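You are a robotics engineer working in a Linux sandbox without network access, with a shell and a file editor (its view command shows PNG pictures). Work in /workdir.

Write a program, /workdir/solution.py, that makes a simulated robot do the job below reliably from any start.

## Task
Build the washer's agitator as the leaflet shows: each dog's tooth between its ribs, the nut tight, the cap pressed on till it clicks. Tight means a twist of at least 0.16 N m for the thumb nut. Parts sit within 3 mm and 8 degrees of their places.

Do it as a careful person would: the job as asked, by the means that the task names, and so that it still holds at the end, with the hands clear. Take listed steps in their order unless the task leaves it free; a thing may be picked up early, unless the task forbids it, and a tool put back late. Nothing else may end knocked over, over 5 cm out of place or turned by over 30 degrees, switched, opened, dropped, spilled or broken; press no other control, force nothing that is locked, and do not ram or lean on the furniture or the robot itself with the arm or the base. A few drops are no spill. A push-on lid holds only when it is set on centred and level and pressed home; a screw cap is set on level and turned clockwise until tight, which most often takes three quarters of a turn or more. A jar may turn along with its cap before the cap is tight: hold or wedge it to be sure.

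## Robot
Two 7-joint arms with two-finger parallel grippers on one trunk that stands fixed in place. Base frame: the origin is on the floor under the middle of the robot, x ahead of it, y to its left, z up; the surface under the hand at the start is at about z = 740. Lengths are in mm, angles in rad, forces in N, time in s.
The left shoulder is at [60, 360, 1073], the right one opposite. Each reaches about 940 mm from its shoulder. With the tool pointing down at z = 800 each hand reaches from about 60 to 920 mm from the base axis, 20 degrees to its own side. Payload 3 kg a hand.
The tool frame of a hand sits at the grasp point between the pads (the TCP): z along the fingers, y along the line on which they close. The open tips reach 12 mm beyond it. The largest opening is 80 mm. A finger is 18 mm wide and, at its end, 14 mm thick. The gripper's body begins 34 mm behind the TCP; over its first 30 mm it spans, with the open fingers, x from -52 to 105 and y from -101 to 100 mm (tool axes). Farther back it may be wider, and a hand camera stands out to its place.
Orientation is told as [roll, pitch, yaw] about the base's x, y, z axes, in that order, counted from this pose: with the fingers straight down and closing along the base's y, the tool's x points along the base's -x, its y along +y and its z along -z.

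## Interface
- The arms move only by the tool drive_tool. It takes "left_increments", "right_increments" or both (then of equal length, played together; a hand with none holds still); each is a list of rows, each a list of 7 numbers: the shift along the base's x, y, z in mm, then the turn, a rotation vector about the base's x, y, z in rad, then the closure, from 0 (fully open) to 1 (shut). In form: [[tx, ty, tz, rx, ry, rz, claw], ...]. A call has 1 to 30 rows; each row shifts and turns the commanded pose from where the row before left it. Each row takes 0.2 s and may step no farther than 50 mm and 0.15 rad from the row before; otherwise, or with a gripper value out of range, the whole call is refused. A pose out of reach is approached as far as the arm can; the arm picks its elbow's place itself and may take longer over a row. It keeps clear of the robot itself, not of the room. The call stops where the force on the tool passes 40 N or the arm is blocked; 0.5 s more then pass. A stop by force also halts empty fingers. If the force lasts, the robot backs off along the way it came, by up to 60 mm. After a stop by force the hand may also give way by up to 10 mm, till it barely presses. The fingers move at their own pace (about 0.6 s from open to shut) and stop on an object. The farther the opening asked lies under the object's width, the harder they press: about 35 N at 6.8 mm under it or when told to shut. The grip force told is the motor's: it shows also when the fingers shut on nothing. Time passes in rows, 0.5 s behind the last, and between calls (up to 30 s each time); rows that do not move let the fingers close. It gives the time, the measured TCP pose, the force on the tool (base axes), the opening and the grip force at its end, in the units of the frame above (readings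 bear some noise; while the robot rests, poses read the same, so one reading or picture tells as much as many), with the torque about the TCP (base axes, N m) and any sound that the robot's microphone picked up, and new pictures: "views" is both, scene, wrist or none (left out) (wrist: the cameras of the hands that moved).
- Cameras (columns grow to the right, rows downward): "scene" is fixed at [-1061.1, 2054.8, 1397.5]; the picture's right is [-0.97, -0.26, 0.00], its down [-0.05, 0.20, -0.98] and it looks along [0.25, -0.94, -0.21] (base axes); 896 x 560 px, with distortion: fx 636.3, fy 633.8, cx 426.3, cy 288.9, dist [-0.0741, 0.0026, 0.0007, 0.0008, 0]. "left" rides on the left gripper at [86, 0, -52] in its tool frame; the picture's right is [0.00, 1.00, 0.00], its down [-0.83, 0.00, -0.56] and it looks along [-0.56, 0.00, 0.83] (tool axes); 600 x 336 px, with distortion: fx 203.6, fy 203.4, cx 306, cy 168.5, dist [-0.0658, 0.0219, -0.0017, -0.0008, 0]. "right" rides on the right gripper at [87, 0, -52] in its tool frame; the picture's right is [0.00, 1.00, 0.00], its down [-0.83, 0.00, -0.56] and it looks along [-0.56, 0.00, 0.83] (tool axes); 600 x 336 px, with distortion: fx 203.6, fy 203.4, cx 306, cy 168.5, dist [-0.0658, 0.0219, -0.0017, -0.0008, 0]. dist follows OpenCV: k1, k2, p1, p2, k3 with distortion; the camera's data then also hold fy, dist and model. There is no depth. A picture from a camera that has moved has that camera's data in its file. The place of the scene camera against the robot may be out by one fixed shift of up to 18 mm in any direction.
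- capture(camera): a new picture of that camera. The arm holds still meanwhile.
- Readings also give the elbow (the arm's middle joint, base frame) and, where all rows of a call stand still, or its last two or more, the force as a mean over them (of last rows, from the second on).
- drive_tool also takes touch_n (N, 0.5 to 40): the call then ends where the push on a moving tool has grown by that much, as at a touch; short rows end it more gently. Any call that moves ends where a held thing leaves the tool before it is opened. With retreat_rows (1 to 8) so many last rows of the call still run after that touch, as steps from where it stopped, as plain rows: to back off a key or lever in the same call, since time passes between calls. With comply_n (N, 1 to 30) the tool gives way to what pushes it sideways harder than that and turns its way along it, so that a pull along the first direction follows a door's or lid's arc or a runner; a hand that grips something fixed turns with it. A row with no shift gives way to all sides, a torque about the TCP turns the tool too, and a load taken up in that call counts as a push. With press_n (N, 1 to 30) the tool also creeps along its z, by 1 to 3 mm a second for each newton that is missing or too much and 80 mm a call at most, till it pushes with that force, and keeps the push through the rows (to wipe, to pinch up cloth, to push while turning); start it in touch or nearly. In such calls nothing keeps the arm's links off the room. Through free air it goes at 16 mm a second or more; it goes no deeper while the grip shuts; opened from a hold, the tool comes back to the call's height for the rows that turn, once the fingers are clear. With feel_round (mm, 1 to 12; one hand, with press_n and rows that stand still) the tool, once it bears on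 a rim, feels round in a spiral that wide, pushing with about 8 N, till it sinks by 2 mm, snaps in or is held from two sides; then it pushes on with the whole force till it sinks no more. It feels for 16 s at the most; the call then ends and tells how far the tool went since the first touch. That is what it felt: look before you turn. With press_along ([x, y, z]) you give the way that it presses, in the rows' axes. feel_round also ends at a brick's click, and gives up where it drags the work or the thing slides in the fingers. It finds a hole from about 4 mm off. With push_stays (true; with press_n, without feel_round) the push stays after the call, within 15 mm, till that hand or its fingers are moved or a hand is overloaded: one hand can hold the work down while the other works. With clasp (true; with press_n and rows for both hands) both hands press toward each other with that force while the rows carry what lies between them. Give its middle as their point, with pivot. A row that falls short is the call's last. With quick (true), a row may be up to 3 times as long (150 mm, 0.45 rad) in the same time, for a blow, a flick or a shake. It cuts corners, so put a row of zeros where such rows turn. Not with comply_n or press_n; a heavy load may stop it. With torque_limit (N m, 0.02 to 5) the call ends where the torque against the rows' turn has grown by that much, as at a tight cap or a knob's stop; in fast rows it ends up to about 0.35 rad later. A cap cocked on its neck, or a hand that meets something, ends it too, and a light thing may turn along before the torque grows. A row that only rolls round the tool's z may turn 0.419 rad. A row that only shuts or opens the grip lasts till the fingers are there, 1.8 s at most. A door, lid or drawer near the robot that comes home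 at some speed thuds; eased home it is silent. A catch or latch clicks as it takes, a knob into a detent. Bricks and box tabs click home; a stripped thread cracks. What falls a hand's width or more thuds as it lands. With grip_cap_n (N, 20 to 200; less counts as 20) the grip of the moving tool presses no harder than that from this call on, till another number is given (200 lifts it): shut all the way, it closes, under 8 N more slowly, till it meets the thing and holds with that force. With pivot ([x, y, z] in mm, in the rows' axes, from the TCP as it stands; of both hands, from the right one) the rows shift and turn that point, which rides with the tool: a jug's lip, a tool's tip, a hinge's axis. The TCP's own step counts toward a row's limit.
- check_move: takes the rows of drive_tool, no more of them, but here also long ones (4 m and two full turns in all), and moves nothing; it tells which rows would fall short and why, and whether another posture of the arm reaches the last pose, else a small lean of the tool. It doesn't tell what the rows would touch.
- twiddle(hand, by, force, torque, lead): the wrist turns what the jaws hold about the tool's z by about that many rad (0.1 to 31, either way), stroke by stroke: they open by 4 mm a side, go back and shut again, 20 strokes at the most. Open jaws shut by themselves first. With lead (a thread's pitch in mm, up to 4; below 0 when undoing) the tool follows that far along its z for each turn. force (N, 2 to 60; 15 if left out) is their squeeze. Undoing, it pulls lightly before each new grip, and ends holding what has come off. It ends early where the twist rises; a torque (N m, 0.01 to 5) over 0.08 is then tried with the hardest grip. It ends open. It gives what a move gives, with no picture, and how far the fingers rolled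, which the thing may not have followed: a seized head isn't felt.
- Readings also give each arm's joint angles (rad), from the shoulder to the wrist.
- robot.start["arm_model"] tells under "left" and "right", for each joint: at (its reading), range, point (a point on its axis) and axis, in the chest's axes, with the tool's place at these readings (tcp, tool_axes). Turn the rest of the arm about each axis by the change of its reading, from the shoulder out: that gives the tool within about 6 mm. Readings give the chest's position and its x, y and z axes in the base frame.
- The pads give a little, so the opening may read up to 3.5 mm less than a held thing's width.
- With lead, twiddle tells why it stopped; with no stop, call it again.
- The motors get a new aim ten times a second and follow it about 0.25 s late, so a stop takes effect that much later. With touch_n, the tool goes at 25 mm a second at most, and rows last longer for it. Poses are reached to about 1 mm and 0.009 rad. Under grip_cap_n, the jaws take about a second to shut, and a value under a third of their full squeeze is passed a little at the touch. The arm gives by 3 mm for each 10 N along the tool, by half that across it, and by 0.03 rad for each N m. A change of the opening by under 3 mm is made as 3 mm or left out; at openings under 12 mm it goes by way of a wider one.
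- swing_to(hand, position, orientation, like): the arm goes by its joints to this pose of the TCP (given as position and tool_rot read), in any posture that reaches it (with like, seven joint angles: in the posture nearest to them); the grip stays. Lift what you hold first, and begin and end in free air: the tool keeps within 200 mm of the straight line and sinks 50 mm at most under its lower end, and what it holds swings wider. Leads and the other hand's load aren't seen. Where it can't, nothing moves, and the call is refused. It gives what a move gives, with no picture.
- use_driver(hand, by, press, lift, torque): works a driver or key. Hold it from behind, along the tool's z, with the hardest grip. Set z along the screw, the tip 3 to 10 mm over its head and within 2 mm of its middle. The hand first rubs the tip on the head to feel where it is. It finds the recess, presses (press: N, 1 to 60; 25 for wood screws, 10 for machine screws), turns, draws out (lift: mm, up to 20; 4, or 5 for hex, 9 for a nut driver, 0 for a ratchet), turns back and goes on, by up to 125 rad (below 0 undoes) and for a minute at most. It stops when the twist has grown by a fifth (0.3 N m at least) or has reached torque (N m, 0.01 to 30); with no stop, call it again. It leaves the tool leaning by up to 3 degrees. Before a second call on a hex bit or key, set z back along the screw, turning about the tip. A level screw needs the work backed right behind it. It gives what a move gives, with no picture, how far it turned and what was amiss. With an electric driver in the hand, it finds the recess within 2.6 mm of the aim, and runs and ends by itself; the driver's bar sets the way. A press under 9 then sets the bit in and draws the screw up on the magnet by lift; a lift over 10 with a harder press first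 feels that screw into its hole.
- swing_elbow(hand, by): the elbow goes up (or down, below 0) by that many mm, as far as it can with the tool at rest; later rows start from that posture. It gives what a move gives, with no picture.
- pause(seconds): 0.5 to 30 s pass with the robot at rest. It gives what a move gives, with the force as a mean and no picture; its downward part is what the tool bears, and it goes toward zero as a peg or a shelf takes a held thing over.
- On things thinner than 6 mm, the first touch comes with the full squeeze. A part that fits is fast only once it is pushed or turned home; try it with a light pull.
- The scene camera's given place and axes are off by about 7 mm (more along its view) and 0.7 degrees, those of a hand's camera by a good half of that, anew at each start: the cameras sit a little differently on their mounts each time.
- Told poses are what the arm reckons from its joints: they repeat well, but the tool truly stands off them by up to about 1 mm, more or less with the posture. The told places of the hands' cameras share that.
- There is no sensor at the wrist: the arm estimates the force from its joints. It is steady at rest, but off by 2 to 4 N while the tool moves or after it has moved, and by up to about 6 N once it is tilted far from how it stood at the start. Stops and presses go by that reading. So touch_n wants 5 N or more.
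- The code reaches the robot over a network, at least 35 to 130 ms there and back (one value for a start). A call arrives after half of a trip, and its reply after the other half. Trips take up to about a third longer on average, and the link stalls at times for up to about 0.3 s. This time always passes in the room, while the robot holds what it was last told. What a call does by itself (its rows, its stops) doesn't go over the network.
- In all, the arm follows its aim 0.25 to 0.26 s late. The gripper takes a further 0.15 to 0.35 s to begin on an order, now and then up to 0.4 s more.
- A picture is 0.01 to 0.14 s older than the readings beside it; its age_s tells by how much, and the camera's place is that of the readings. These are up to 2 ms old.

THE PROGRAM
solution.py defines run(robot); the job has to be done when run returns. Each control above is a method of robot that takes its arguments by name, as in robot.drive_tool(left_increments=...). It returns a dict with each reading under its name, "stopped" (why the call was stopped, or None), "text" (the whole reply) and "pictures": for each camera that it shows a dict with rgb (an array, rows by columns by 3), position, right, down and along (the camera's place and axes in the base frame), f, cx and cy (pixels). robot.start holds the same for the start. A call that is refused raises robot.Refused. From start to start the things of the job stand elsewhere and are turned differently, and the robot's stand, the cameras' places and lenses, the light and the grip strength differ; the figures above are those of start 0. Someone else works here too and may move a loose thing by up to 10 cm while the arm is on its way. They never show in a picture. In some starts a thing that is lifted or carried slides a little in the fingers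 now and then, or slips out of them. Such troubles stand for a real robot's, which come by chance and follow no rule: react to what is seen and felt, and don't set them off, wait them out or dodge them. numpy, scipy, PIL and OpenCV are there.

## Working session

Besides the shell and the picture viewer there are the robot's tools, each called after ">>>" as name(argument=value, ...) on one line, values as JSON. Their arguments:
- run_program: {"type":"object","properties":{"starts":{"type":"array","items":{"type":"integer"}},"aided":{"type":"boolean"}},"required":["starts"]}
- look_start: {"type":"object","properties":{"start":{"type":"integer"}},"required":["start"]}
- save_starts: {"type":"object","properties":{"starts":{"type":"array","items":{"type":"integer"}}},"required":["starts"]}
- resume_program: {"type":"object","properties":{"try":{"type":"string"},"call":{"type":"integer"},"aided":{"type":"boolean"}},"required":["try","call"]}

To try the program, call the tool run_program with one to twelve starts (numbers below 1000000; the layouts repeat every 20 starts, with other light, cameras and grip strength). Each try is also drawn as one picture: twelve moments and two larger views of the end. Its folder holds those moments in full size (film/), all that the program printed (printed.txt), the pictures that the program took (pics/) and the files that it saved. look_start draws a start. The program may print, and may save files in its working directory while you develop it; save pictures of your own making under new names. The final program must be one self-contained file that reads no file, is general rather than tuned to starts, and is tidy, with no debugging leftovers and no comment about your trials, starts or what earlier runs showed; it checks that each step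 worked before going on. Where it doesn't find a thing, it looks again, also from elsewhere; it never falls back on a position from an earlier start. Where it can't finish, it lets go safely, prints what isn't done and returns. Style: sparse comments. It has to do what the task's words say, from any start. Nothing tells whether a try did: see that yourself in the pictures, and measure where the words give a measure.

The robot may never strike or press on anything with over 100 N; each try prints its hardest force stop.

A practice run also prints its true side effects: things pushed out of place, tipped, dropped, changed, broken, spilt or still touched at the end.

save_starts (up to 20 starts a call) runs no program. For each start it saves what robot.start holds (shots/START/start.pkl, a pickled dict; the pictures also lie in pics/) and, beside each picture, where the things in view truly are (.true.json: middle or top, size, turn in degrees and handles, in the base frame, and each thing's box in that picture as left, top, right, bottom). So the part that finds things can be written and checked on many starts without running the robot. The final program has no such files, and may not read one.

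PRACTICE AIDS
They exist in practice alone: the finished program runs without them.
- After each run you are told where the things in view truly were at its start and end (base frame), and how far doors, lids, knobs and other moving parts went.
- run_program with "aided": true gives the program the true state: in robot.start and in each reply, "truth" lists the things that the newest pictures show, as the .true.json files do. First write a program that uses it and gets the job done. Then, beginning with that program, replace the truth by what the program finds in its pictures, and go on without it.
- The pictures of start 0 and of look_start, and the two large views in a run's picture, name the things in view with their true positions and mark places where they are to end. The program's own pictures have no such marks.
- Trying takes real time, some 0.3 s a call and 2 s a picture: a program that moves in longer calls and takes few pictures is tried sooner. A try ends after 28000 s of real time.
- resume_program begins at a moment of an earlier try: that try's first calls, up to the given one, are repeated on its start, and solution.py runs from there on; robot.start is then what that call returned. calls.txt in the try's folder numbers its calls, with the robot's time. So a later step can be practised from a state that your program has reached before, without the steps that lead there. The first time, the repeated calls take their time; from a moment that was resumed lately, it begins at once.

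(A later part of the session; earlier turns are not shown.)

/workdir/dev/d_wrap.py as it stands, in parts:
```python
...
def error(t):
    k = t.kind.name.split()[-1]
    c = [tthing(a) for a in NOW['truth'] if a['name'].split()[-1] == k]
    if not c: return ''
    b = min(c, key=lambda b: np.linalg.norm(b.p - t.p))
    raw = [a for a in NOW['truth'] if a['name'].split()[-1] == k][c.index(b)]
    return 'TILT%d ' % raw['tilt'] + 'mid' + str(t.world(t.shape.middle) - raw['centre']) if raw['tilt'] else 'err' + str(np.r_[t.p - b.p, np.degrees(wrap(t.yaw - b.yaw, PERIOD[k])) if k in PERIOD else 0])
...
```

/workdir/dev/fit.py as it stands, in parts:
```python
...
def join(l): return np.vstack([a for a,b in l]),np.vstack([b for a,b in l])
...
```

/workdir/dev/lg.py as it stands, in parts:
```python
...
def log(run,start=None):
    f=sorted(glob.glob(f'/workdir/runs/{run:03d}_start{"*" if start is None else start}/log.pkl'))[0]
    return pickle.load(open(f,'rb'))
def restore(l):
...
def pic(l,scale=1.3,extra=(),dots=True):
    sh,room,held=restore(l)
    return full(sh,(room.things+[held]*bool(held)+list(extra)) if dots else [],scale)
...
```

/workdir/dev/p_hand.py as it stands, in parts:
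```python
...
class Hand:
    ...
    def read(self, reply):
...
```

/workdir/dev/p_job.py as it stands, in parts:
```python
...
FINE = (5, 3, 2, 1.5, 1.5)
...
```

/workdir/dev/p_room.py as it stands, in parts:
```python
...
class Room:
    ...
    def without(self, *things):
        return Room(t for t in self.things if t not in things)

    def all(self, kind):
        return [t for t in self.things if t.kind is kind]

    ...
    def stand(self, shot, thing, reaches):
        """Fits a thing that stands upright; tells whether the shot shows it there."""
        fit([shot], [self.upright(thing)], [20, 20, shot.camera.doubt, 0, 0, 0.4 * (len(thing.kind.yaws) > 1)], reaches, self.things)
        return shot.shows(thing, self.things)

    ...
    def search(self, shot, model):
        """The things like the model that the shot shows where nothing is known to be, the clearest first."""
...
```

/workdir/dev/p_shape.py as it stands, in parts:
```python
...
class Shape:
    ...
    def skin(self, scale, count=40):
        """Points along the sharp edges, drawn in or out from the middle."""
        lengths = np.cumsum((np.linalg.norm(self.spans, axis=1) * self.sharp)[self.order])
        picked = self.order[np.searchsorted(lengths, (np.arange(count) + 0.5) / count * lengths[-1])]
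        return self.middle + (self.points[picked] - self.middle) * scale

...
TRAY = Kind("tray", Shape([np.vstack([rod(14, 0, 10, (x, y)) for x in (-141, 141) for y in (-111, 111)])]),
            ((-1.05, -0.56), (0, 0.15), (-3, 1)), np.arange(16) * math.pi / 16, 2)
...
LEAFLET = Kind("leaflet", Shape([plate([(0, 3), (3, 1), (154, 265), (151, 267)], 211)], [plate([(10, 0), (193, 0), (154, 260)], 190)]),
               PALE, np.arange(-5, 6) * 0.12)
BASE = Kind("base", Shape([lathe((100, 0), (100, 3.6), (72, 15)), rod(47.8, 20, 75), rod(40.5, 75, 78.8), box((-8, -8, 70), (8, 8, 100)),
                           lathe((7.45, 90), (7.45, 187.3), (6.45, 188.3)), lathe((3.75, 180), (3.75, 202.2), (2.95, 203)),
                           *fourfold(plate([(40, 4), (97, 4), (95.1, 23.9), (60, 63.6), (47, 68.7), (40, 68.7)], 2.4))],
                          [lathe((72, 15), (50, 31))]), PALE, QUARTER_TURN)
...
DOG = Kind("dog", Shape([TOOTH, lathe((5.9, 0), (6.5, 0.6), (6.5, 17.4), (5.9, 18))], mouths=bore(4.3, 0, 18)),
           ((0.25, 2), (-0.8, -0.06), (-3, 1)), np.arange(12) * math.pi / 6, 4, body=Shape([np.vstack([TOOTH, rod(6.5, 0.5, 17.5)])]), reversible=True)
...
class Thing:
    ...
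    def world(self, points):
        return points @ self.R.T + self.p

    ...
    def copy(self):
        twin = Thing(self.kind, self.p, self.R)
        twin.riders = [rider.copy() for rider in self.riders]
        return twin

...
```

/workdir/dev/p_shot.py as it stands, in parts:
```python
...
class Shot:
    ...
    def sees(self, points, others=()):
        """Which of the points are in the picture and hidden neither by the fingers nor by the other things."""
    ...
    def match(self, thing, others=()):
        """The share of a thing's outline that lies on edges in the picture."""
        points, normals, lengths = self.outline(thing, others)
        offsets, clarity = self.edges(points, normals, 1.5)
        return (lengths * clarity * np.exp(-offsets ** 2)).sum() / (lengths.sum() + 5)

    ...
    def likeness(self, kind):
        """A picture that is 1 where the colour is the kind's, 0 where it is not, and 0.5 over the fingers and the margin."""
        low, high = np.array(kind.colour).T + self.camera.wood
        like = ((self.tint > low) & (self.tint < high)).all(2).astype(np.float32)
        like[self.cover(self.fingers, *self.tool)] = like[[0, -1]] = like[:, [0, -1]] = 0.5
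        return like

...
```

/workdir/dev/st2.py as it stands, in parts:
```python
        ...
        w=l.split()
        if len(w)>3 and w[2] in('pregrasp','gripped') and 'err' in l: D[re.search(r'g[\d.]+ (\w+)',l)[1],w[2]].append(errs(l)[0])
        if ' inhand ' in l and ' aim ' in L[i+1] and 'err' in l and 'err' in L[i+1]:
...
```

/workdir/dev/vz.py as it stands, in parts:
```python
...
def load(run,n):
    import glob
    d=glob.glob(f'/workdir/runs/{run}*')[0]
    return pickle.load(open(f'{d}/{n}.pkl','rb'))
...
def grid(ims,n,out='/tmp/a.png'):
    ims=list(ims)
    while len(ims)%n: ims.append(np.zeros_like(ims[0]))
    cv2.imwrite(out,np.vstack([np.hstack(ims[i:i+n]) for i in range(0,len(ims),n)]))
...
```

>>> run_program(starts=[24,28,26,30,31,33,35,36], aided=true)

```text
start 24: the program ran to its end; ended at 678 s after 332 calls; force stops 0; side effects: none; picture: runs/029_start24/film.png
truly, at the start (base frame, mm): agitator base middle [585.0, -54.0, 841.0], turned -3.0 degrees; thrust ring middle [635.0, 156.0, 748.0], turned -89.0 degrees; ratchet cam middle [624.0, 261.0, 753.0], turned -89.0 degrees; ratchet dog middle [460.0, 246.0, 753.0], turned -79.0 degrees; ratchet dog middle [461.0, 168.0, 753.0], turned -104.0 degrees; ratchet dog middle [530.0, 245.0, 753.0], turned -97.0 degrees; ratchet dog middle [531.0, 172.0, 753.0], turned -69.0 degrees; spiral auger middle [619.0, -314.0, 796.0], turned -83.0 degrees; bronze bearing middle [476.0, -257.0, 748.0], turned -83.0 degrees; thumb nut middle [459.0, -327.0, 751.0], turned -83.0 degrees; agitator cap middle [499.0, -398.0, 767.0], turned -83.0 degrees; blue ratchet tray middle [550.0, 216.0, 746.0], turned -89.0 degrees; blue auger tray middle [560.0, -322.0,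 746.0], turned -83.0 degrees; agitator leaflet middle [859.0, -76.0, 873.0], turned -88.0 degrees
truly, at the end (base frame, mm): agitator base middle [585.0, -54.0, 841.0], turned -3.0 degrees; ratchet cam middle [585.0, -55.0, 837.0], turned -93.0 degrees; ratchet dog middle [603.0, -30.0, 843.0], turned 46.0 degrees; ratchet dog middle [610.0, -73.0, 843.0], turned -49.0 degrees; ratchet dog middle [567.0, -79.0, 843.0], turned -138.0 degrees; ratchet dog middle [561.0, -37.0, 843.0], turned 132.0 degrees; spiral auger middle [585.0, -55.0, 868.0], turned -116.0 degrees; bronze bearing middle [585.0, -54.0, 924.0], turned 34.0 degrees; thumb nut middle [585.0, -54.0, 936.0], turned -85.0 degrees; agitator cap middle [585.0, -55.0, 935.0], turned -86.0 degrees
cpu 77

start 28: the program ran to its end; ended at 644 s after 380 calls; force stops 0; side effects: agit dog on the floor; picture: runs/029_start28/film.png
truly, at the start (base frame, mm): agitator base middle [483.0, 38.0, 841.0], turned -85.0 degrees; thrust ring middle [570.0, 250.0, 748.0], turned -96.0 degrees; ratchet cam middle [571.0, 356.0, 753.0], turned -96.0 degrees; ratchet dog middle [406.0, 358.0, 753.0], turned -86.0 degrees; ratchet dog middle [398.0, 281.0, 753.0], turned -111.0 degrees; ratchet dog middle [475.0, 350.0, 753.0], turned -104.0 degrees; ratchet dog middle [468.0, 278.0, 753.0], turned -76.0 degrees; spiral auger middle [573.0, -254.0, 796.0], turned -89.0 degrees; bronze bearing middle [437.0, -180.0, 748.0], turned -89.0 degrees; thumb nut middle [412.0, -247.0, 751.0], turned -89.0 degrees; agitator cap middle [443.0, -323.0, 767.0], turned -89.0 degrees; blue ratchet tray middle [492.0, 319.0, 746.0], turned -96.0 degrees; blue auger tray middle [513.0, -254.0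, 746.0], turned -89.0 degrees; agitator leaflet middle [818.0, -76.0, 873.0], turned -80.0 degrees
truly, at the end (base frame, mm): agitator base middle [483.0, 38.0, 841.0], turned -85.0 degrees; ratchet cam middle [483.0, 37.0, 837.0], turned -85.0 degrees; ratchet dog middle [510.0, 23.0, 843.0], turned -40.0 degrees; ratchet dog middle [398.0, 281.0, 753.0], turned -111.0 degrees; ratchet dog middle [468.0, 10.0, 843.0], turned -130.0 degrees; ratchet dog middle [243.0, 235.0, 9.0], turned 96.0 degrees; spiral auger middle [573.0, -254.0, 796.0], turned -89.0 degrees; bronze bearing middle [437.0, -180.0, 748.0], turned -89.0 degrees; thumb nut middle [412.0, -247.0, 751.0], turned -89.0 degrees; agitator cap middle [443.0, -323.0, 767.0], turned -89.0 degrees
#15 thrust ring is not where it was; #41 dog has been moved; #50 dog has slipped out of the fingers; Stopped, as the dog is not found. Not done: dog, auger, bearing, thumb nut, cap.
cpu 91

start 26: the program ran to its end; ended at 682 s after 328 calls; force stops 0; side effects: none; picture: runs/029_start26/film.png
truly, at the start (base frame, mm): agitator base middle [602.0, 47.0, 841.0], turned 97.0 degrees; thrust ring middle [628.0, 305.0, 748.0], turned -90.0 degrees; ratchet cam middle [618.0, 410.0, 753.0], turned -90.0 degrees; ratchet dog middle [454.0, 396.0, 753.0], turned -80.0 degrees; ratchet dog middle [454.0, 318.0, 753.0], turned -105.0 degrees; ratchet dog middle [524.0, 394.0, 753.0], turned -98.0 degrees; ratchet dog middle [524.0, 322.0, 753.0], turned -70.0 degrees; spiral auger middle [637.0, -222.0, 796.0], turned -91.0 degrees; bronze bearing middle [504.0, -144.0, 748.0], turned -91.0 degrees; thumb nut middle [477.0, -210.0, 751.0], turned -91.0 degrees; agitator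 cap middle [506.0, -287.0, 767.0], turned -91.0 degrees; blue ratchet tray middle [543.0, 365.0, 746.0], turned -90.0 degrees; blue auger tray middle [577.0, -220.0, 746.0], turned -91.0 degrees
truly, at the end (base frame, mm): agitator base middle [602.0, 47.0, 841.0], turned 97.0 degrees; ratchet cam middle [602.0, 47.0, 837.0], turned -173.0 degrees; ratchet dog middle [629.0, 33.0, 843.0], turned -38.0 degrees; ratchet dog middle [589.0, 20.0, 843.0], turned -128.0 degrees; ratchet dog middle [575.0, 61.0, 843.0], turned 142.0 degrees; ratchet dog middle [616.0, 75.0, 843.0], turned 52.0 degrees; spiral auger middle [602.0, 47.0, 868.0], turned -85.0 degrees; agitator cap middle [602.0, 47.0, 935.0], turned -84.0 degrees
#20 fingers meet something at the cam; cpu 81

start 30: the program ran to its end; ended at 961 s after 479 calls; force stops 1, the hardest at 40 N; side effects: none; picture: runs/029_start30/film.png
truly, at the start (base frame, mm): agitator base middle [407.0, -18.0, 841.0], turned -106.0 degrees; thrust ring middle [559.0, 250.0, 748.0], turned -92.0 degrees; ratchet cam middle [552.0, 355.0, 753.0], turned -92.0 degrees; ratchet dog middle [387.0, 346.0, 753.0], turned -82.0 degrees; ratchet dog middle [385.0, 268.0, 753.0], turned -107.0 degrees; ratchet dog middle [457.0, 342.0, 753.0], turned -100.0 degrees; ratchet dog middle [455.0, 270.0, 753.0], turned -72.0 degrees; spiral auger middle [518.0, -303.0, 796.0], turned -91.0 degrees; thumb nut middle [358.0, -293.0, 751.0], turned -91.0 degrees; agitator cap middle [387.0, -370.0, 767.0], turned -91.0 degrees; blue ratchet tray middle [476.0, 312.0, 746.0], turned -92.0 degrees; agitator leaflet middle [787.0, -77.0, 873.0], turned -98.0 degrees; blue auger tray middle [458.0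, -303.0, 746.0], turned -91.0 degrees
truly, at the end (base frame, mm): agitator base middle [407.0, -18.0, 841.0], turned -106.0 degrees; ratchet cam middle [407.0, -18.0, 837.0], turned -107.0 degrees; ratchet dog middle [387.0, 6.0, 843.0], turned 119.0 degrees; ratchet dog middle [430.0, 1.0, 843.0], turned 29.0 degrees; ratchet dog middle [383.0, -38.0, 843.0], turned -152.0 degrees; ratchet dog middle [426.0, -41.0, 843.0], turned -58.0 degrees; spiral auger middle [407.0, -18.0, 868.0], turned -77.0 degrees; bronze bearing middle [407.0, -18.0, 924.0], turned -77.0 degrees; agitator cap middle [407.0, -18.0, 935.0], turned -77.0 degrees
#25 dog has been moved; #26 e is no room for the fingers at the dog; #46 grip on the dog is not right; cpu 113

start 31: the program ran to its end; ended at 667 s after 316 calls; force stops 0; side effects: none; picture: runs/029_start31/film.png
truly, at the start (base frame, mm): agitator base middle [585.0, 84.0, 841.0], turned -8.0 degrees; thrust ring middle [645.0, 355.0, 748.0], turned -90.0 degrees; ratchet cam middle [634.0, 459.0, 753.0], turned -90.0 degrees; ratchet dog middle [470.0, 444.0, 753.0], turned -80.0 degrees; ratchet dog middle [471.0, 367.0, 753.0], turned -105.0 degrees; ratchet dog middle [540.0, 443.0, 753.0], turned -98.0 degrees; ratchet dog middle [540.0, 371.0, 753.0], turned -70.0 degrees; spiral auger middle [625.0, -181.0, 796.0], turned -90.0 degrees; bronze bearing middle [490.0, -104.0, 748.0], turned -90.0 degrees; thumb nut middle [465.0, -171.0, 751.0], turned -90.0 degrees; agitator cap middle [494.0, -248.0, 767.0], turned -90.0 degrees; blue ratchet tray middle [559.0, 414.0, 746.0], turned -90.0 degrees; blue auger tray middle [565.0, -180.0, 746.0], turned -90.0 degrees; blue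 tape gun middle [561.0, 794.0, 769.0], turned 10.0 degrees
truly, at the end (base frame, mm): agitator base middle [585.0, 84.0, 841.0], turned -8.0 degrees; ratchet cam middle [584.0, 84.0, 837.0], turned -98.0 degrees; ratchet dog middle [607.0, 63.0, 843.0], turned -53.0 degrees; ratchet dog middle [564.0, 62.0, 843.0], turned -143.0 degrees; ratchet dog middle [604.0, 107.0, 843.0], turned 37.0 degrees; ratchet dog middle [562.0, 104.0, 843.0], turned 127.0 degrees; spiral auger middle [585.0, 85.0, 868.0], turned -99.0 degrees; bronze bearing middle [585.0, 85.0, 924.0], turned -99.0 degrees; thumb nut middle [585.0, 84.0, 936.0], turned -99.0 degrees; agitator cap middle [585.0, 85.0, 935.0], turned -99.0 degrees
cpu 65

start 33: the program ran to its end; ended at 642 s after 314 calls; force stops 0; side effects: none; picture: runs/029_start33/film.png
truly, at the start (base frame, mm): agitator base middle [449.0, -56.0, 841.0], turned 110.0 degrees; thrust ring middle [519.0, 180.0, 748.0], turned -95.0 degrees; ratchet cam middle [519.0, 286.0, 753.0], turned -95.0 degrees; ratchet dog middle [354.0, 287.0, 753.0], turned -85.0 degrees; ratchet dog middle [347.0, 210.0, 753.0], turned -110.0 degrees; ratchet dog middle [423.0, 279.0, 753.0], turned -103.0 degrees; ratchet dog middle [416.0, 207.0, 753.0], turned -75.0 degrees; spiral auger middle [522.0, -368.0, 796.0], turned -96.0 degrees; bronze bearing middle [396.0, -279.0, 748.0], turned -96.0 degrees; thumb nut middle [363.0, -343.0, 751.0], turned -96.0 degrees; agitator cap middle [385.0, -422.0, 767.0], turned -96.0 degrees; blue ratchet tray middle [440.0, 248.0, 746.0], turned -95.0 degrees; blue auger tray middle [462.0, -362.0, 746.0], turned -96.0 degrees; agitator leaflet middle [793.0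, -86.0, 873.0], turned -95.0 degrees
truly, at the end (base frame, mm): agitator base middle [449.0, -57.0, 841.0], turned 110.0 degrees; ratchet cam middle [449.0, -57.0, 837.0], turned -160.0 degrees; ratchet dog middle [442.0, -86.0, 843.0], turned -116.0 degrees; ratchet dog middle [419.0, -50.0, 843.0], turned 155.0 degrees; ratchet dog middle [478.0, -63.0, 843.0], turned -22.0 degrees; ratchet dog middle [456.0, -27.0, 843.0], turned 66.0 degrees; spiral auger middle [449.0, -57.0, 868.0], turned -106.0 degrees; bronze bearing middle [449.0, -57.0, 924.0], turned -106.0 degrees; thumb nut middle [449.0, -57.0, 936.0], turned -106.0 degrees; agitator cap middle [449.0, -57.0, 935.0], turned -107.0 degrees
cpu 58

start 35: the program ran to its end; ended at 879 s after 416 calls; force stops 0; side effects: none; picture: runs/029_start35/film.png
truly, at the start (base frame, mm): agitator base middle [383.0, -115.0, 841.0], turned -10.0 degrees; thrust ring middle [548.0, 131.0, 748.0], turned -85.0 degrees; ratchet cam middle [529.0, 235.0, 753.0], turned -85.0 degrees; ratchet dog middle [366.0, 207.0, 753.0], turned -75.0 degrees; ratchet dog middle [373.0, 129.0, 753.0], turned -100.0 degrees; ratchet dog middle [436.0, 211.0, 753.0], turned -93.0 degrees; ratchet dog middle [442.0, 139.0, 753.0], turned -65.0 degrees; spiral auger middle [517.0, -419.0, 796.0], turned -80.0 degrees; bronze bearing middle [371.0, -368.0, 748.0], turned -80.0 degrees; agitator cap middle [401.0, -508.0, 767.0], turned -80.0 degrees; agitator leaflet middle [773.0, -191.0, 873.0], turned -89.0 degrees; blue auger tray middle [458.0, -429.0, 746.0], turned -80.0 degrees; blue ratchet tray middle [458.0, 183.0, 746.0], turned -85.0 degrees
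truly, at the end (base frame, mm): agitator base middle [384.0, -115.0, 841.0], turned -10.0 degrees; ratchet cam middle [384.0, -116.0, 837.0], turned -10.0 degrees; ratchet dog middle [407.0, -137.0, 843.0], turned -55.0 degrees; ratchet dog middle [363.0, -138.0, 843.0], turned -144.0 degrees; ratchet dog middle [362.0, -95.0, 843.0], turned 125.0 degrees; ratchet dog middle [405.0, -94.0, 843.0], turned 35.0 degrees; spiral auger middle [384.0, -115.0, 868.0], turned -86.0 degrees; bronze bearing middle [384.0, -115.0, 924.0], turned -85.0 degrees; thumb nut middle [384.0, -115.0, 936.0], turned -87.0 degrees; agitator cap middle [384.0, -115.0, 935.0], turned -86.0 degrees
truly, parts that move: brown carton back top flap turns from 90 (shut) to 0 (open) degrees: 0 at the start, 0 to 0 on the way, 0 at the end; brown carton right wall turns from 90 (shut) to 0 (open) degrees: 2 at the start, 2 to 2 on the way, 2 at the end; brown carton back wall turns from 90 (shut) to 0 (open) degrees: 178 at the start, 178 to 178 on the way, 178 at the end; brown carton right bottom flap turns from 90 (shut) to 0 (open) degrees: -0 at the start, -0 to -0 on the way, -0 at the end; brown carton back bottom flap turns from 90 (shut) to 0 (open) degrees: 0 at the start, 0 to 0 on the way, 0 at the end; brown carton right top flap turns from 90 (shut) to 0 (open) degrees: -0 at the start, -0 to -0 on the way, -0 at the end
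#30 dog is not where it was; cpu 93

start 36: the program ran to its end; ended at 640 s after 307 calls; force stops 0; side effects: none; picture: runs/029_start36/film.png
truly, at the start (base frame, mm): agitator base middle [388.0, 42.0, 841.0], turned -41.0 degrees; thrust ring middle [524.0, 280.0, 748.0], turned -94.0 degrees; ratchet cam middle [520.0, 386.0, 753.0], turned -94.0 degrees; ratchet dog middle [356.0, 382.0, 753.0], turned -84.0 degrees; ratchet dog middle [351.0, 305.0, 753.0], turned -109.0 degrees; ratchet dog middle [426.0, 376.0, 753.0], turned -102.0 degrees; ratchet dog middle [421.0, 304.0, 753.0], turned -74.0 degrees; spiral auger middle [518.0, -298.0, 796.0], turned -100.0 degrees; bronze bearing middle [397.0, -202.0, 748.0], turned -100.0 degrees; thumb nut middle [361.0, -264.0, 751.0], turned -100.0 degrees; agitator cap middle [378.0, -344.0, 767.0], turned -100.0 degrees; blue ratchet tray middle [443.0, 346.0, 746.0], turned -94.0 degrees; blue auger tray middle [458.0, -288.0, 746.0], turned -100.0 degrees; agitator leaflet middle [768.0, 9.0, 873.0], turned -85.0 degrees
truly, at the end (base frame, mm): agitator base middle [388.0, 42.0, 841.0], turned -41.0 degrees; ratchet cam middle [388.0, 42.0, 837.0], turned -133.0 degrees; ratchet dog middle [395.0, 13.0, 843.0], turned -86.0 degrees; ratchet dog middle [358.0, 35.0, 843.0], turned -176.0 degrees; ratchet dog middle [417.0, 49.0, 843.0], turned 4.0 degrees; ratchet dog middle [381.0, 72.0, 843.0], turned 93.0 degrees; spiral auger middle [388.0, 42.0, 868.0], turned -110.0 degrees; agitator cap middle [388.0, 42.0, 935.0], turned -110.0 degrees
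cpu 59
```

```bash
cd /workdir/runs; for s in 28; do echo == $s; cut -c1-220 029_start$s/notes.txt | sed -n 1,75p; done
```

```text
== 28
70 #13 surveyed tray[492. 320.] tray[ 511. -255.] base[483.  40.] auge[ 572. -254.] cam[572. 358.] cap[ 442. -324.] ring[571. 252.] nut[ 411. -247.] bear[ 436. -180.] dog[400. 363.] dog[470. 355.] dog[462. 279.] dog[393.
97 #15 UPSET the thrust ring is not where it was
117 #19 hunt [570.5 249.9 740. ] tray[493. 318.] tray[ 511. -256.] base[483.  37.] auge[ 572. -254.] cam[572. 356.] cap[ 442. -324.] nut[ 411. -247.] bear[ 436. -179.] dog[400. 359.] dog[470. 352.] dog[462. 277.] dog[392
144 #23 examine [565.3 253.3 744. ] ring err[ 0.7 -0.3 -0.2  0. ] [-0. -0.  1.]
165 #25 pregrasp l[572.3 252.  782.4] az61 g65.9 ring err[ 1.1 -0.4  0.   0. ]
172 #26 inhand l[484.8  39.2 977.9] az65 g46.6 ring err[0.4 0.  0.4 0. ] 0.85 [-0.4 -1.   0.5] tipped ring err[0.4 0.1 0.3 0. ] 0.00 -0.52 False
172 #26 aim l[484.8  39.2 977.9] az65 g46.6 base err[ 1.3 -0.6  0.2  0.2] [-0.1  1.3] 0.08
183 #26 push l[485.1  40.4 850.9] az65 g46.2 0.89
188 #28 check ring err[ 0.5 -0.8 -0.   0. ] base err[ 1.1 -0.6  0.9  0.2] [ 0.  -0.6 -1. ] 0.00 1.52 0.75 [True, True] True
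201 #30 pregrasp l[572.  357.8 788.6] az84 g48.5 cam err[ 0.5 -0.7  0.  -0.1]
208 #31 inhand l[475.7 108.7 985.2] az95 g28.9 cam err[ 0.5  0.1  2.  -0. ] 0.73 [ 0.1 -0.7  1.3] tipped cam err[ 0.5  0.1  2.  -0. ] -0.00 -0.07 False
208 #31 aim l[475.7 108.7 985.2] az95 g28.9 base err[ 1.1 -0.5  0.3  0. ] [1.4 1.1] -0.39
218 #31 push l[483.2  40.2 850.5] az95 g28.9 -0.18
224 #33 check cam err[ 1.3 -0.6  1.3 -0.3] base err[ 1.2 -0.5  0.7  0.2] [-0.  -0.2  0.6] -0.46 0.12 0.70 [True, True] True
236 #35 pregrasp l[406.4 359.6 787.9] az-83 g40.7 dog err[ 0.7 -0.5  0.   3. ]
243 #36 inhand l[508.7  24.7 983.9] az-40 g24.1 dog err[ 0.7 -0.8  1.2  0.3] 0.71 [0.1 0.5 1.6] tipped dog err[ 1.2 -1.1 -0.3 -0.6] 0.07 2.15 False
243 #36 aim l[508.7  24.7 983.9] az-40 g24.1 cam err[ 0.9  0.2  0.9 -0.3] [-0.   0.1] 2.23
250 #37 aim l[508.6  24.9 871.1] az-37 g24.1 cam err[ 1.2 -0.2  1.5 -0.2] [ 0.4 -0.4] 0.10
255 #37 push l[509.3  23.7 856.3] az-38 g24.1 0.15
260 #39 check dog err[ 1.  -0.2  1.1  1.8] cam err[ 0.1 -0.3  1.4  0.1] [-0.2 -0.2 -0.3] 0.66 0.50 0.75 [None, True] True
270 #41 UPSET the dog has been moved
291 #44 pregrasp l[401.6 401.8 787.9] az-105 g42.2 dog err[ 0.1 -0.5  0.   1.7]
298 #45 inhand l[471.1  12.3 984.6] az-130 g24.1 dog err[ 1.2 -0.6  1.2 -0.4] 0.65 [1.2 1.  1.5] tipped dog err[ 0.7 -1.  -0.4 -0.6] 0.10 2.91 False
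298 #45 aim l[471.1  12.3 984.6] az-130 g24.1 cam err[ 0.9 -0.3  1.1 -0.5] [-1.2  0.5] 0.91
302 #46 aim l[470.   12.5 871.5] az-129 g24.1 cam err[ 0.2 -0.7  1.3  0.1] [-0.5 -0.2] 0.58
307 #46 push l[469.2  11.5 856.5] az-128 g24.1 -0.37
313 #48 check dog err[1.1 0.4 1.9 0.8] cam err[1.1 0.1 1.3 0. ] [-0.3 -0.1  0.5] 0.71 0.67 0.74 [None, True] True
322 #50 pregrasp l[467.7 279.2 788.6] az-74 g42.2 dog err[ 0.6 -1.2  0.   1.7]
328 #50 TEXT ['heard: thud', 'stopped in row 16 (left hand): the held thing left the tool; the commanded pose is now the measured one']
328 #50 UPSET the dog has slipped out of the fingers
329 #50 TEXT ['heard: thud']
353 #55 check dog err[-3.2 41.5 -2.  74.5] cam err[0.7 0.1 0.  0.2] [-0.2  0.1 -2. ] -15.76 0.77 0.31 [False, False, None, False] False
353 #55 check dog err[  -2.7   42.3   -3.4 -103.6] cam err[0.7 0.1 0.  0.2] [ 0.   0.1 -3.4] -13.81 0.41 0.37 [False, False, False, False] False
371 #58 hunt [488.4 135.5 740. ] tray[493. 319.] tray[ 513. -258.] base[484.  37.] auge[ 572. -255.] cap[ 443. -324.] nut[ 412. -247.] bear[ 436. -181.] dog[393. 283.] leaf[723. -94.]
387 #61 hunt [430. 220. 740.] tray[493. 318.] tray[ 513. -259.] base[483.  36.] auge[ 572. -254.] cap[ 443. -324.] nut[ 412. -248.] bear[ 436. -180.] dog[393. 283.] leaf[723. -94.]
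406 #64 hunt [430.   0. 740.] tray[493. 321.] tray[ 513. -255.] base[483.  38.] auge[ 573. -255.] cap[ 443. -325.] nut[ 412. -248.] bear[ 436. -180.] dog[393. 283.] leaf[723. -94.]
427 #67 hunt [630. 220. 740.] tray[493. 318.] tray[ 511. -256.] base[483.  37.] auge[ 573. -255.] cap[ 443. -325.] nut[ 412. -248.] bear[ 437. -180.] dog[393. 283.] leaf[723. -94.]
524 #82 hunt [630.   0. 740.] tray[496. 321.] tray[ 512. -254.] base[482.  39.] auge[ 571. -254.] cap[ 442. -324.] nut[ 411. -247.] bear[ 435. -180.] dog[393. 283.] leaf[723. -94.]
547 #85 hunt [430. 440. 740.] tray[493. 317.] tray[ 512. -254.] base[483.  36.] auge[ 571. -254.] cap[ 442. -324.] nut[ 411. -247.] bear[ 435. -180.] dog[393. 283.] leaf[723. -94.]
562 #88 hunt [630. 440. 740.] tray[492. 317.] tray[ 512. -254.] base[482.  37.] auge[ 571. -254.] cap[ 442. -324.] nut[ 411. -247.] bear[ 435. -180.] dog[393. 283.] leaf[723. -94.]
581 #91 hunt [ 430. -220.  740.] tray[493. 317.] tray[ 513. -255.] base[484.  40.] auge[ 572. -254.] cap[ 443. -324.] nut[ 411. -247.] bear[ 436. -180.] dog[393. 283.] leaf[723. -94.]
597 #94 hunt [ 630. -220.  740.] tray[493. 317.] tray[ 514. -256.] base[482.  40.] auge[ 572. -254.] cap[ 441. -323.] nut[ 411. -247.] bear[ 436. -179.] dog[393. 283.] leaf[723. -94.]
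613 #97 hunt [ 430. -430.  740.] tray[493. 317.] tray[ 514. -253.] base[484.  41.] auge[ 573. -252.] cap[ 444. -321.] nut[ 413. -246.] bear[ 437. -178.] dog[393. 283.] leaf[723. -94.]
629 #100 hunt [ 630. -430.  740.] tray[493. 317.] tray[ 516. -259.] base[483.  42.] auge[ 572. -253.] cap[ 441. -321.] nut[ 412. -246.] bear[ 436. -178.] dog[393. 283.] leaf[723. -94.]
```

```bash
cd /workdir/runs; echo == 26; grep -B3 -A12 UPSET 029_start26/notes.txt | cut -c1-220; echo == 30;  awk '{n=substr($2,2)+0} n>=23 && n<=62' 029_start30/notes.txt | grep -v " aim \| inhand " | cut -c1-220; grep -n "limit" 029_start30/notes.txt | cut -c1-200; echo == 35; grep -B3 -A12 UPSET 029_start35/notes.txt | cut -c1-250; head -1 029_start35/notes.txt
```

```text
== 26
128 #16 push l[602.2  49.1 849.6] az96 g46.9 0.85
134 #18 check ring err[0.7 0.4 1.  0. ] base err[ 0.5  0.4  1.  -0.4] [ 0.  -0.2  0.1] 0.00 0.87 0.83 [True, True] True
147 #20 pregrasp l[618.9 407.8 787.9] az-90 g47.8 cam err[ 48.  -22.9   0.   -0.1]
150 #20 UPSET the fingers meet something at the cam
172 #24 hunt [619.  410.1 740. ] tray[544. 364.] tray[ 576. -222.] base[602.  45.] cap[ 504. -288.] nut[ 476. -210.] bear[ 502. -144.] dog[447. 320.] dog[448. 396.] dog[518. 396.] dog[518. 320.] leaf[797.  56.] auge[ 637
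197 #28 examine [568.9 433.4 744. ] cam err[ 1.   0.2  1.1 -0.1] [-0.  0.  1.]
228 #30 pregrasp l[571.3 433.4 788.6] az-89 g47.8 cam err[ 1.2  0.2  0.  -0.1]
236 #31 inhand l[529.7  36.8 984.6] az-173 g28.8 cam err[ 0.7  0.3  1.9 -0.3] 0.87 [ 0.2 -0.3  1.7] tipped cam err[ 0.7  0.3  1.9 -0.3] 0.00 0.03 False
236 #31 aim l[529.7  36.8 984.6] az-173 g28.8 base err[ 0.5  0.4  0.1 -0.2] [1.3 1.9] 0.25
246 #31 push l[600.7  46.8 850.5] az-173 g28.8 0.34
252 #33 check cam err[ 1.   0.6  1.8 -0.4] base err[ 0.5  0.2  0.5 -0.4] [-0.6 -0.4  1.2] -0.00 0.18 0.82 [True, True] True
262 #35 pregrasp l[455.  320.5 788.9] az-105 g40.7 dog err[0.7 0.9 0.  0.2]
269 #36 inhand l[589.8  20.  984.9] az-128 g24.2 dog err[ 1.7  0.5  2.5 -0.4] 0.78 [0.3 1.2 2.5] tipped dog err[ 1.4  0.2  1.4 -0.9] 0.06 2.16 False
269 #36 aim l[589.8  20.  984.9] az-128 g24.2 cam err[ 1.1  0.8  1.2 -0.5] [-0.6  1.3] 0.23
276 #37 aim l[588.9  21.7 870.8] az-128 g24.2 cam err[ 1.2  0.6  1.4 -0.3] [ 0.6 -0.6] 0.27
282 #37 push l[589.5  20.5 856.8] az-127 g24.2 0.85
== 30
172 #23 check cam err[ 0.1 -0.9  1.8  0.6] base err[-0.4 -1.2  0.8  0.4] [-0.4  0.3  1. ] 0.22 0.64 0.76 [True, True] True
180 #25 UPSET the dog has been moved
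197 #26 UPSET (rescue) there is no room for the fingers at the dog
197 #26 grasps 0
197 #26 UPSET there is no room for the fingers at the dog
224 #30 hunt [450.2 264.9 740. ] tray[476. 311.] tray[ 458. -307.] base[406. -20.] cap[ 385. -370.] bear[ 383. -226.] dog[452. 341.] dog[379. 268.] dog[455. 253.] leaf[692. -64.] auge[ 517. -304.] nut[ 357. -293.]
249 #34 examine [455.3 267.9 750.3] dog err[-0.5 -0.7  1.1 -0. ] [-0.  0.  1.]
264 #36 pregrasp l[454.6 271.1 788.8] az-71 g40.7 dog err[-0.1 -1.   0.   0.8]
281 #38 push l[427.  -41.1 866.3] az-60 g24.2 11.23
282 #38 push l[427.1 -41.5 865.4] az-60 g24.2 10.33
285 #38 push l[427.1 -41.9 854.9] az-60 g24.2 -0.17
292 #40 check dog err[ 0.2 -1.   1.1 -0.1] cam err[ 0.4 -0.   1.4  0.5] [-0.1 -0.2 -0.3] 4.43 0.90 0.81 [None, None] True
306 #42 pregrasp l[457.5 342.8 788.6] az-100 g42.2 dog err[ 0.5 -0.8  0.   0.3]
321 #44 push l[383.8 -37.9 856.3] az-151 g24.2 1.36
328 #46 check dog err[ 0.1  0.1  1.4 -0.9] cam err[ 0.5 -0.2  1.4  0.3] [-0.3 -0.1 -0. ] -0.18 1.01 0.78 [None, True] True
328 #46 UPSET (rescue) there is no room for the fingers at the dog
328 #46 grasps 34
336 #46 rescue [378.8 269.8 757.5] [-20.3   8. ] 12.50 0.10 0.07
344 #46 down l[378.3 269.7 757.6] az-21 g24.2 0.10
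345 #46 TEXT ['stopped in row 1 (left hand): the force on the tool passed its limit at 40 N (the readings are from after the stop); the commanded pose is now the measured one']
345 #46 UPSET the grip on the dog is not right
376 #50 hunt [378.8 269.8 740. ] tray[476. 310.] tray[ 458. -307.] base[406. -20.] cap[ 385. -370.] bear[ 383. -228.] dog[340. 286.] leaf[692. -64.] auge[ 517. -304.] nut[ 357. -293.]
403 #53 swing left 
407 #54 examine [381.7 266.5 752.4] dog err[ 0.  -0.4  1.1 -0.5] [-0. -0.  1.]
407 #54 UPSET (rescue) there is no room for the fingers at the dog
407 #54 grasps 41
417 #54 rescue [378.2 267.  757.5] [165.5  -8. ] 12.50 0.10 0.07
425 #54 down l[378.3 266.6 757.2] az166 g24.6 -0.30
437 #55 put_down l[495.5 282.9 757.3] az150 g12.5 -8.00 0.05 -0.85
461 #58 hunt [495.1 282.9 740. ] tray[475. 308.] tray[ 458. -307.] base[406. -20.] cap[ 385. -370.] bear[ 383. -228.] dog[340. 286.] leaf[692. -64.] auge[ 517. -304.] nut[ 357. -293.]
488 #62 examine [498.1 279.7 752.4] dog err[ 0.1  0.1  1.1 -0. ] [-0.  0.  1.]
36:345 #46 TEXT ['stopped in row 1 (left hand): the force on the tool passed its limit at 40 N (the readings are from after the stop); the commanded pose is now the measured one']
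== 35
223 #27 aim l[362.2 -94.3 870.3] az-234 g24.3 cam err[ 0.1 -1.1  1.3 -0.1] [-0.4 -0.4] -0.25
230 #27 push l[361.5 -95.4 856.1] az-235 g24.3 0.73
236 #29 check dog err[-0.1 -1.2  1.1 -1.5] cam err[ 0.2 -1.4  1.5  0.4] [-0.1 -0.1 -0.4] -1.93 0.75 0.78 [None, True] True
246 #30 UPSET the dog is not where it was
277 #34 hunt [543.6 613.2 740. ] tray[458. 181.] tray[ 457. -430.] base[ 383. -116.] cap[ 399. -509.] nut[ 356. -439.] bear[ 370. -368.] dog[437. 134.] dog[360. 204.] leaf[ 678. -194.] auge[ 516. -420.]
293 #37 hunt [630. 440. 740.] tray[463. 184.] tray[ 457. -430.] base[ 383. -116.] cap[ 399. -509.] nut[ 356. -439.] bear[ 370. -368.] dog[437. 134.] dog[360. 204.] leaf[ 678. -194.] auge[ 516. -420.]
320 #41 examine [466.3 568.  752.4] None None
370 #48 hunt [430. 440. 740.] tray[459. 184.] tray[ 457. -430.] base[ 383. -116.] cap[ 399. -509.] nut[ 356. -439.] bear[ 370. -368.] dog[437. 134.] dog[360. 204.] leaf[ 678. -194.] auge[ 516. -420.]
397 #52 examine [468.4 568.  752.4] None None
423 #55 hunt [630. 220. 740.] tray[457. 182.] tray[ 457. -430.] base[ 382. -117.] cap[ 399. -509.] nut[ 356. -439.] bear[ 370. -368.] dog[437. 134.] dog[360. 204.] leaf[ 678. -194.] auge[ 516. -420.]
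446 #59 examine [370.4 129.2 752.4] dog err[ 0.  -0.4  0.8 -0. ] [ 0. -0.  1.]
462 #59 swing left 
470 #61 pregrasp l[373.7 130.1 788.4] az-100 g42.3 dog err[ 0.4 -0.5  0.   0. ]
477 #62 inhand l[ 363.9 -137.   983.7] az-145 g24.3 dog err[ 0.7  0.1  2.2 -0.5] 0.81 [0.7 1.4 2.7] tipped dog err[ 0.3 -0.2  1.  -1.1] 0.03 1.56 False
477 #62 aim l[ 363.9 -137.   983.7] az-145 g24.3 cam err[ 0.5 -0.7  1.6  0.6] [-1. -0.] 1.11
482 #63 aim l[ 363.1 -136.9  870.2] az-144 g24.3 cam err[ 0.9 -1.   1.5  0.3] [ 0.1 -0.3] -0.26
35 #5 swing left 
```

```bash
cd /workdir/dev; export OMP_NUM_THREADS=1 OPENBLAS_NUM_THREADS=1; cat > t28.py <<'E'
from lg import *
def hist(run,start,upto,kind=DOG):
    L=log(run,start); last=None
    for i,l in enumerate(L[:upto]):
        room=restore(l)[1]; s=' '.join('%s/%d%s'%(t.p[:2].round(),math.degrees(t.yaw),'' if np.linalg.norm(error(t,L[0]['truth']+l['truth'])*[1,1,0,.2])<7 else '!') for t in room.all(kind))
        if s!=last: print('after',i-1,L[i-1]['side'][0],L[i-1]['tcp'].round(),s)
        last=s
hist(29,30,56); print(); hist(29,35,33)
E
python t28.py
```

```text
after -1 r [406. -20. 970.] 
after 6 l [ 374.  -71. 1019.] [381. 346.]/5 [451. 343.]/-10 [379. 271.]/-19 [448. 269.]/12
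after 13 r [ 406.  -77. 1019.] [382. 345.]/13 [452. 345.]/-14 [380. 271.]/-18 [450. 267.]/24
after 14 l [561. 252. 890.] [380. 346.]/8 [451. 344.]/-10 [378. 270.]/-16 [449. 268.]/17
after 19 l [553. 351. 898.] [380. 344.]/7 [451. 344.]/-10 [378. 269.]/-11 [449. 268.]/17
after 24 l [386. 347. 896.] [381. 344.]/8 [452. 342.]/-9 [379. 268.]/-16 [449. 268.]/17
after 25 l [387. 347. 801.] [450. 265.]/126! [452. 341.]/-9 [379. 268.]/-16 [455. 253.]/125!
after 26 r [ 450.  -17. 1100.] [452. 341.]/-9 [379. 268.]/-16 [455. 253.]/125!
after 34 l [456. 270. 860.] [452. 341.]/-9 [379. 268.]/-16 [455. 253.]/125! [449. 267.]/17
after 35 l [455. 272. 895.] [452. 343.]/-10 [379. 270.]/-16 [341. 287.]/0 [449. 267.]/19
after 36 l [455. 271. 801.] [452. 343.]/-10 [379. 270.]/-16 [341. 287.]/-2
after 41 l [457. 344. 892.] [451. 342.]/-9 [379. 270.]/-20 [340. 286.]/1
after 42 l [457. 343. 802.] [379. 270.]/-20 [340. 286.]/1
after 46 l [383. -38. 984.] [340. 286.]/1

after -1 r [ 383. -115.  971.] 
after 6 l [ 401. -174. 1017.] [430. 212.]/-7 [544. 613.]/72! [544. 590.]/-113! [531. 569.]/48!
after 13 r [ 379. -183. 1019.] [430. 213.]/-4 [544. 613.]/72! [438. 136.]/34 [361. 205.]/22
after 14 l [549. 134. 887.] [429. 212.]/-2 [544. 613.]/72! [436. 136.]/24 [359. 206.]/15
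after 19 l [529. 233. 897.] [430. 211.]/0 [544. 613.]/72! [436. 136.]/24 [359. 205.]/14
after 24 l [435. 214. 896.] [431. 210.]/-2 [544. 613.]/72! [437. 135.]/26 [360. 204.]/15
after 25 l [437. 212. 801.] [544. 613.]/72! [437. 134.]/24 [360. 204.]/14
after 30 l [543. 619. 892.] [437. 134.]/24 [360. 204.]/14
```

```bash
cd /workdir/dev; export OMP_NUM_THREADS=1 OPENBLAS_NUM_THREADS=1; cat > t29.py <<'E'
from lg import *
ims=[]
for s,i in((30,25),(28,15),(26,20),(30,35)):
    L=log(29,s); ims.append(pic(L[i],1.15)); sh,room,_=restore(L[i])
    t=min([t for t in room.things if t.kind is not TRAY],key=lambda t:np.linalg.norm((t.p-L[i]['tcp'])[:2])); tw=t.copy()
    r=room.without(t).stand(sh,tw,FINE)
    rims,ins=(tw.world(t.kind.body.skin(k)) for k in(1,.8)); see=sh.sees(rims,room.without(t).things)
    print(s,t.kind.name,t.p.round(),tw.p.round(),r,'match',sh.match(tw).round(2),'seen',see.sum(),'col',sh.read(sh.likeness(t.kind),ins[see]).mean().round(2),'age',L[i].get('age_s'),[(a['name'][-4:],a['centre']) for a in L[i]['truth'] if t.kind.name[-3:] in a['name']])
grid(ims,2)
E
python t29.py
```

```text
30 dog [381. 344. 744.] [381. 345. 744.] False match 0.02 seen 40 col 0.0 age 0.032 [(' dog', [348.0, 287.0, 753.0]), (' dog', [385.0, 268.0, 753.0]), (' dog', [457.0, 342.0, 753.0]), (' dog', [455.0, 270.0, 753.0])]
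28 thrust ring [570. 250. 744.] [571. 250. 745.] False match 0.54 seen 40 col 1.0 age 0.039 [('ring', [570.0, 250.0, 748.0])]
26 cam [619. 410. 744.] [619. 410. 746.] True match 0.86 seen 28 col 1.0 age 0.119 [(' cam', [618.0, 410.0, 753.0])]
30 dog [449. 267. 744.] [449. 267. 744.] True match 0.78 seen 30 col 1.0 age 0.025 [(' dog', [348.0, 287.0, 753.0]), (' dog', [385.0, 268.0, 753.0]), (' dog', [457.0, 342.0, 753.0]), (' dog', [455.0, 270.0, 753.0])]
```

View /tmp/a.png

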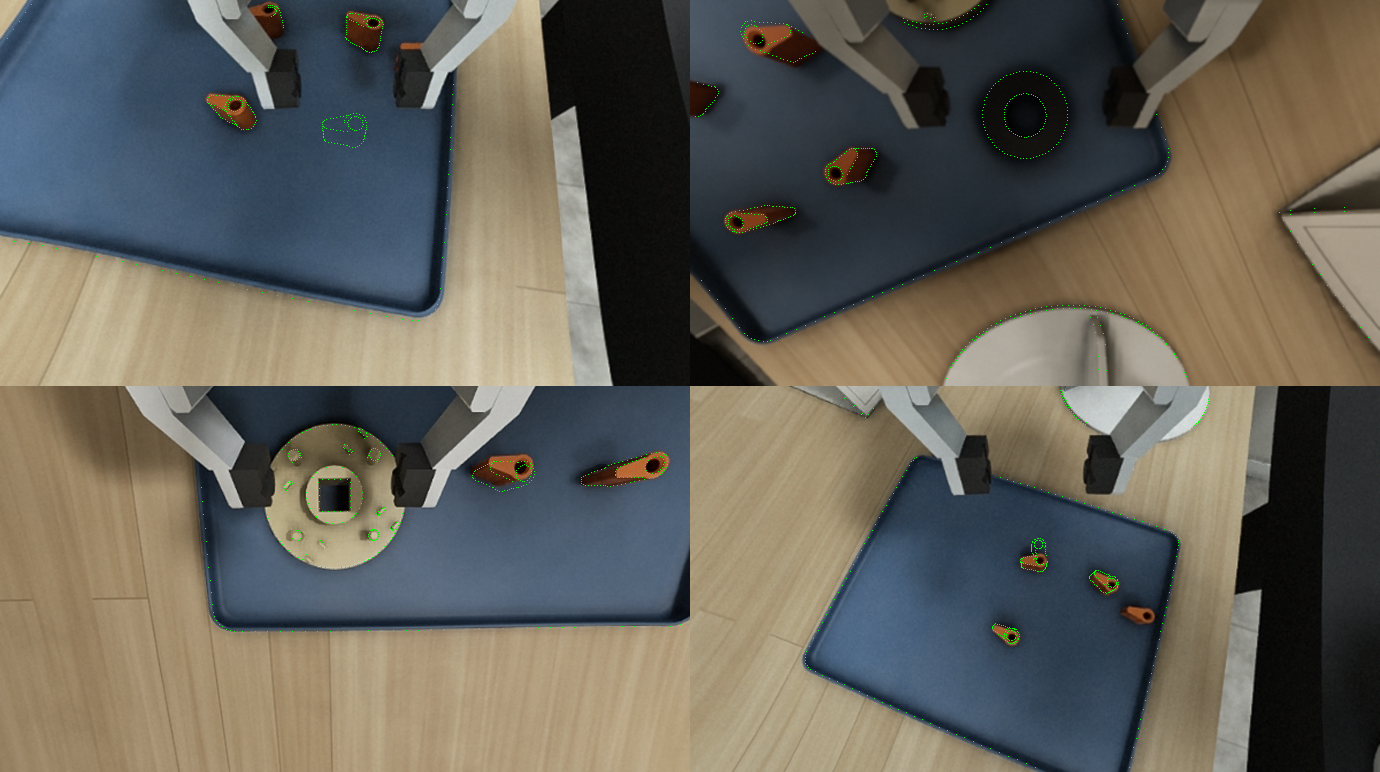

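```bash
cd /workdir/dev; export OMP_NUM_THREADS=1 OPENBLAS_NUM_THREADS=1; cat > t30.py <<'E'
from lg import *
import re,collections
D=collections.defaultdict(list)
for f in sorted(glob.glob('/workdir/runs/02[2579]_start*/log.pkl')):
    L=pickle.load(open(f,'rb'))
    for line in open(f.replace('log.pkl','notes.txt')):
        w=line.split()
        if len(w)>2 and w[2]=='inhand':
            k=re.search(r'g[\d.]+ (\w+)',line)[1]; D[k,'held'].append((float(re.search(r'\] (\d\.\d\d) \[',line)[1]),f.split('/')[-2][2:],0)) if re.search(r'\] (\d\.\d\d) \[',line) else 0
        if len(w)>2 and w[2]=='pregrasp':
            i=int(w[1][1:])
            for j,n in((i-1,'far'),(i,'near')):
                sh,room,_=restore(L[j]); t=min([t for t in room.things if t.kind not in(TRAY,BASE,LEAFLET)],key=lambda t:np.linalg.norm((t.p-L[i]['tcp'])[:2]))
                room=room.without(t); room.stand(sh,t,FINE); 
                if np.linalg.norm(error(t,L[j]['truth'])[:2])>4: continue
                rims,ins=(t.world(t.kind.body.skin(k)) for k in(1,.8)); see=sh.sees(rims,room.things)
                D[t.kind.name.split()[-1],n].append((round(sh.match(t,room.things),2),f.split('/')[-2][2:],round(float(sh.read(sh.likeness(t.kind),ins[see]).mean()),2),int(see.sum())))
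for k in sorted(D):
    a=sorted(D[k]); print(k,len(a),'med',a[len(a)//2][0],'low',[x[0] for x in a[:4]],a[0][1],'col',sorted(x[2] for x in a)[:3],'seen',min(x[-1] for x in a))
E
timeout 570 python t30.py
```

```text
('auger', 'far') 21 med 0.74 low [np.float64(0.65), np.float64(0.68), np.float64(0.68), np.float64(0.68)] 2_start2 col [0.93, 0.93, 0.95] seen 40
('auger', 'held') 20 med 0.66 low [0.59, 0.6, 0.6, 0.61] 7_start12 col [0, 0, 0] seen 0
('auger', 'near') 21 med 0.69 low [np.float64(0.66), np.float64(0.66), np.float64(0.67), np.float64(0.67)] 5_start1 col [0.85, 0.85, 0.88] seen 40
('bearing', 'far') 20 med 0.85 low [np.float64(0.72), np.float64(0.78), np.float64(0.78), np.float64(0.8)] 7_start17 col [1.0, 1.0, 1.0] seen 40
('bearing', 'held') 17 med 0.7 low [0.63, 0.64, 0.65, 0.65] 9_start26 col [0, 0, 0] seen 0
('bearing', 'near') 20 med 0.8 low [np.float64(0.69), np.float64(0.74), np.float64(0.77), np.float64(0.78)] 7_start17 col [0.77, 0.95, 0.98] seen 40
('cam', 'far') 32 med 0.81 low [np.float64(0.74), np.float64(0.75), np.float64(0.76), np.float64(0.76)] 9_start24 col [0.98, 0.98, 1.0] seen 38
('cam', 'held') 29 med 0.8 low [0.66, 0.69, 0.7, 0.71] 9_start35 col [0, 0, 0] seen 0
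('cam', 'near') 32 med 0.84 low [np.float64(0.73), np.float64(0.76), np.float64(0.76), np.float64(0.8)] 2_start1 col [0.89, 1.0, 1.0] seen 28
('cap', 'far') 16 med 0.92 low [np.float64(0.87), np.float64(0.87), np.float64(0.89), np.float64(0.9)] 5_start2 col [0.93, 1.0, 1.0] seen 40
('cap', 'held') 16 med 0.77 low [0.66, 0.66, 0.73, 0.74] 5_start1 col [0, 0, 0] seen 0
('cap', 'near') 16 med 0.84 low [np.float64(0.73), np.float64(0.79), np.float64(0.8), np.float64(0.81)] 5_start2 col [0.93, 1.0, 1.0] seen 40
('dog', 'far') 114 med 0.77 low [np.float64(0.62), np.float64(0.62), np.float64(0.63), np.float64(0.63)] 5_start1 col [0.93, 0.93, 0.93] seen 30
('dog', 'held') 114 med 0.77 low [0.55, 0.58, 0.65, 0.65] 2_start8 col [0, 0, 0] seen 0
('dog', 'near') 114 med 0.75 low [np.float64(0.61), np.float64(0.62), np.float64(0.62), np.float64(0.63)] 2_start1 col [1.0, 1.0, 1.0] seen 40
('nut', 'far') 19 med 0.8 low [np.float64(0.69), np.float64(0.7), np.float64(0.73), np.float64(0.74)] 5_start2 col [0.85, 0.88, 0.88] seen 40
('nut', 'held') 17 med 0.7 low [0.66, 0.66, 0.67, 0.68] 2_start6 col [0, 0, 0] seen 0
('nut', 'near') 19 med 0.82 low [np.float64(0.74), np.float64(0.75), np.float64(0.75), np.float64(0.76)] 5_start2 col [0.8, 0.82, 0.88] seen 40
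('ring', 'far') 29 med 0.77 low [np.float64(0.71), np.float64(0.71), np.float64(0.71), np.float64(0.72)] 2_start7 col [0.68, 0.7, 0.8] seen 40
('ring', 'held') 29 med 0.93 low [0.82, 0.85, 0.85, 0.86] 2_start1 col [0, 0, 0] seen 0
('ring', 'near') 29 med 0.74 low [np.float64(0.58), np.float64(0.62), np.float64(0.63), np.float64(0.64)] 5_start8 col [0.8, 0.82, 0.85] seen 40
```

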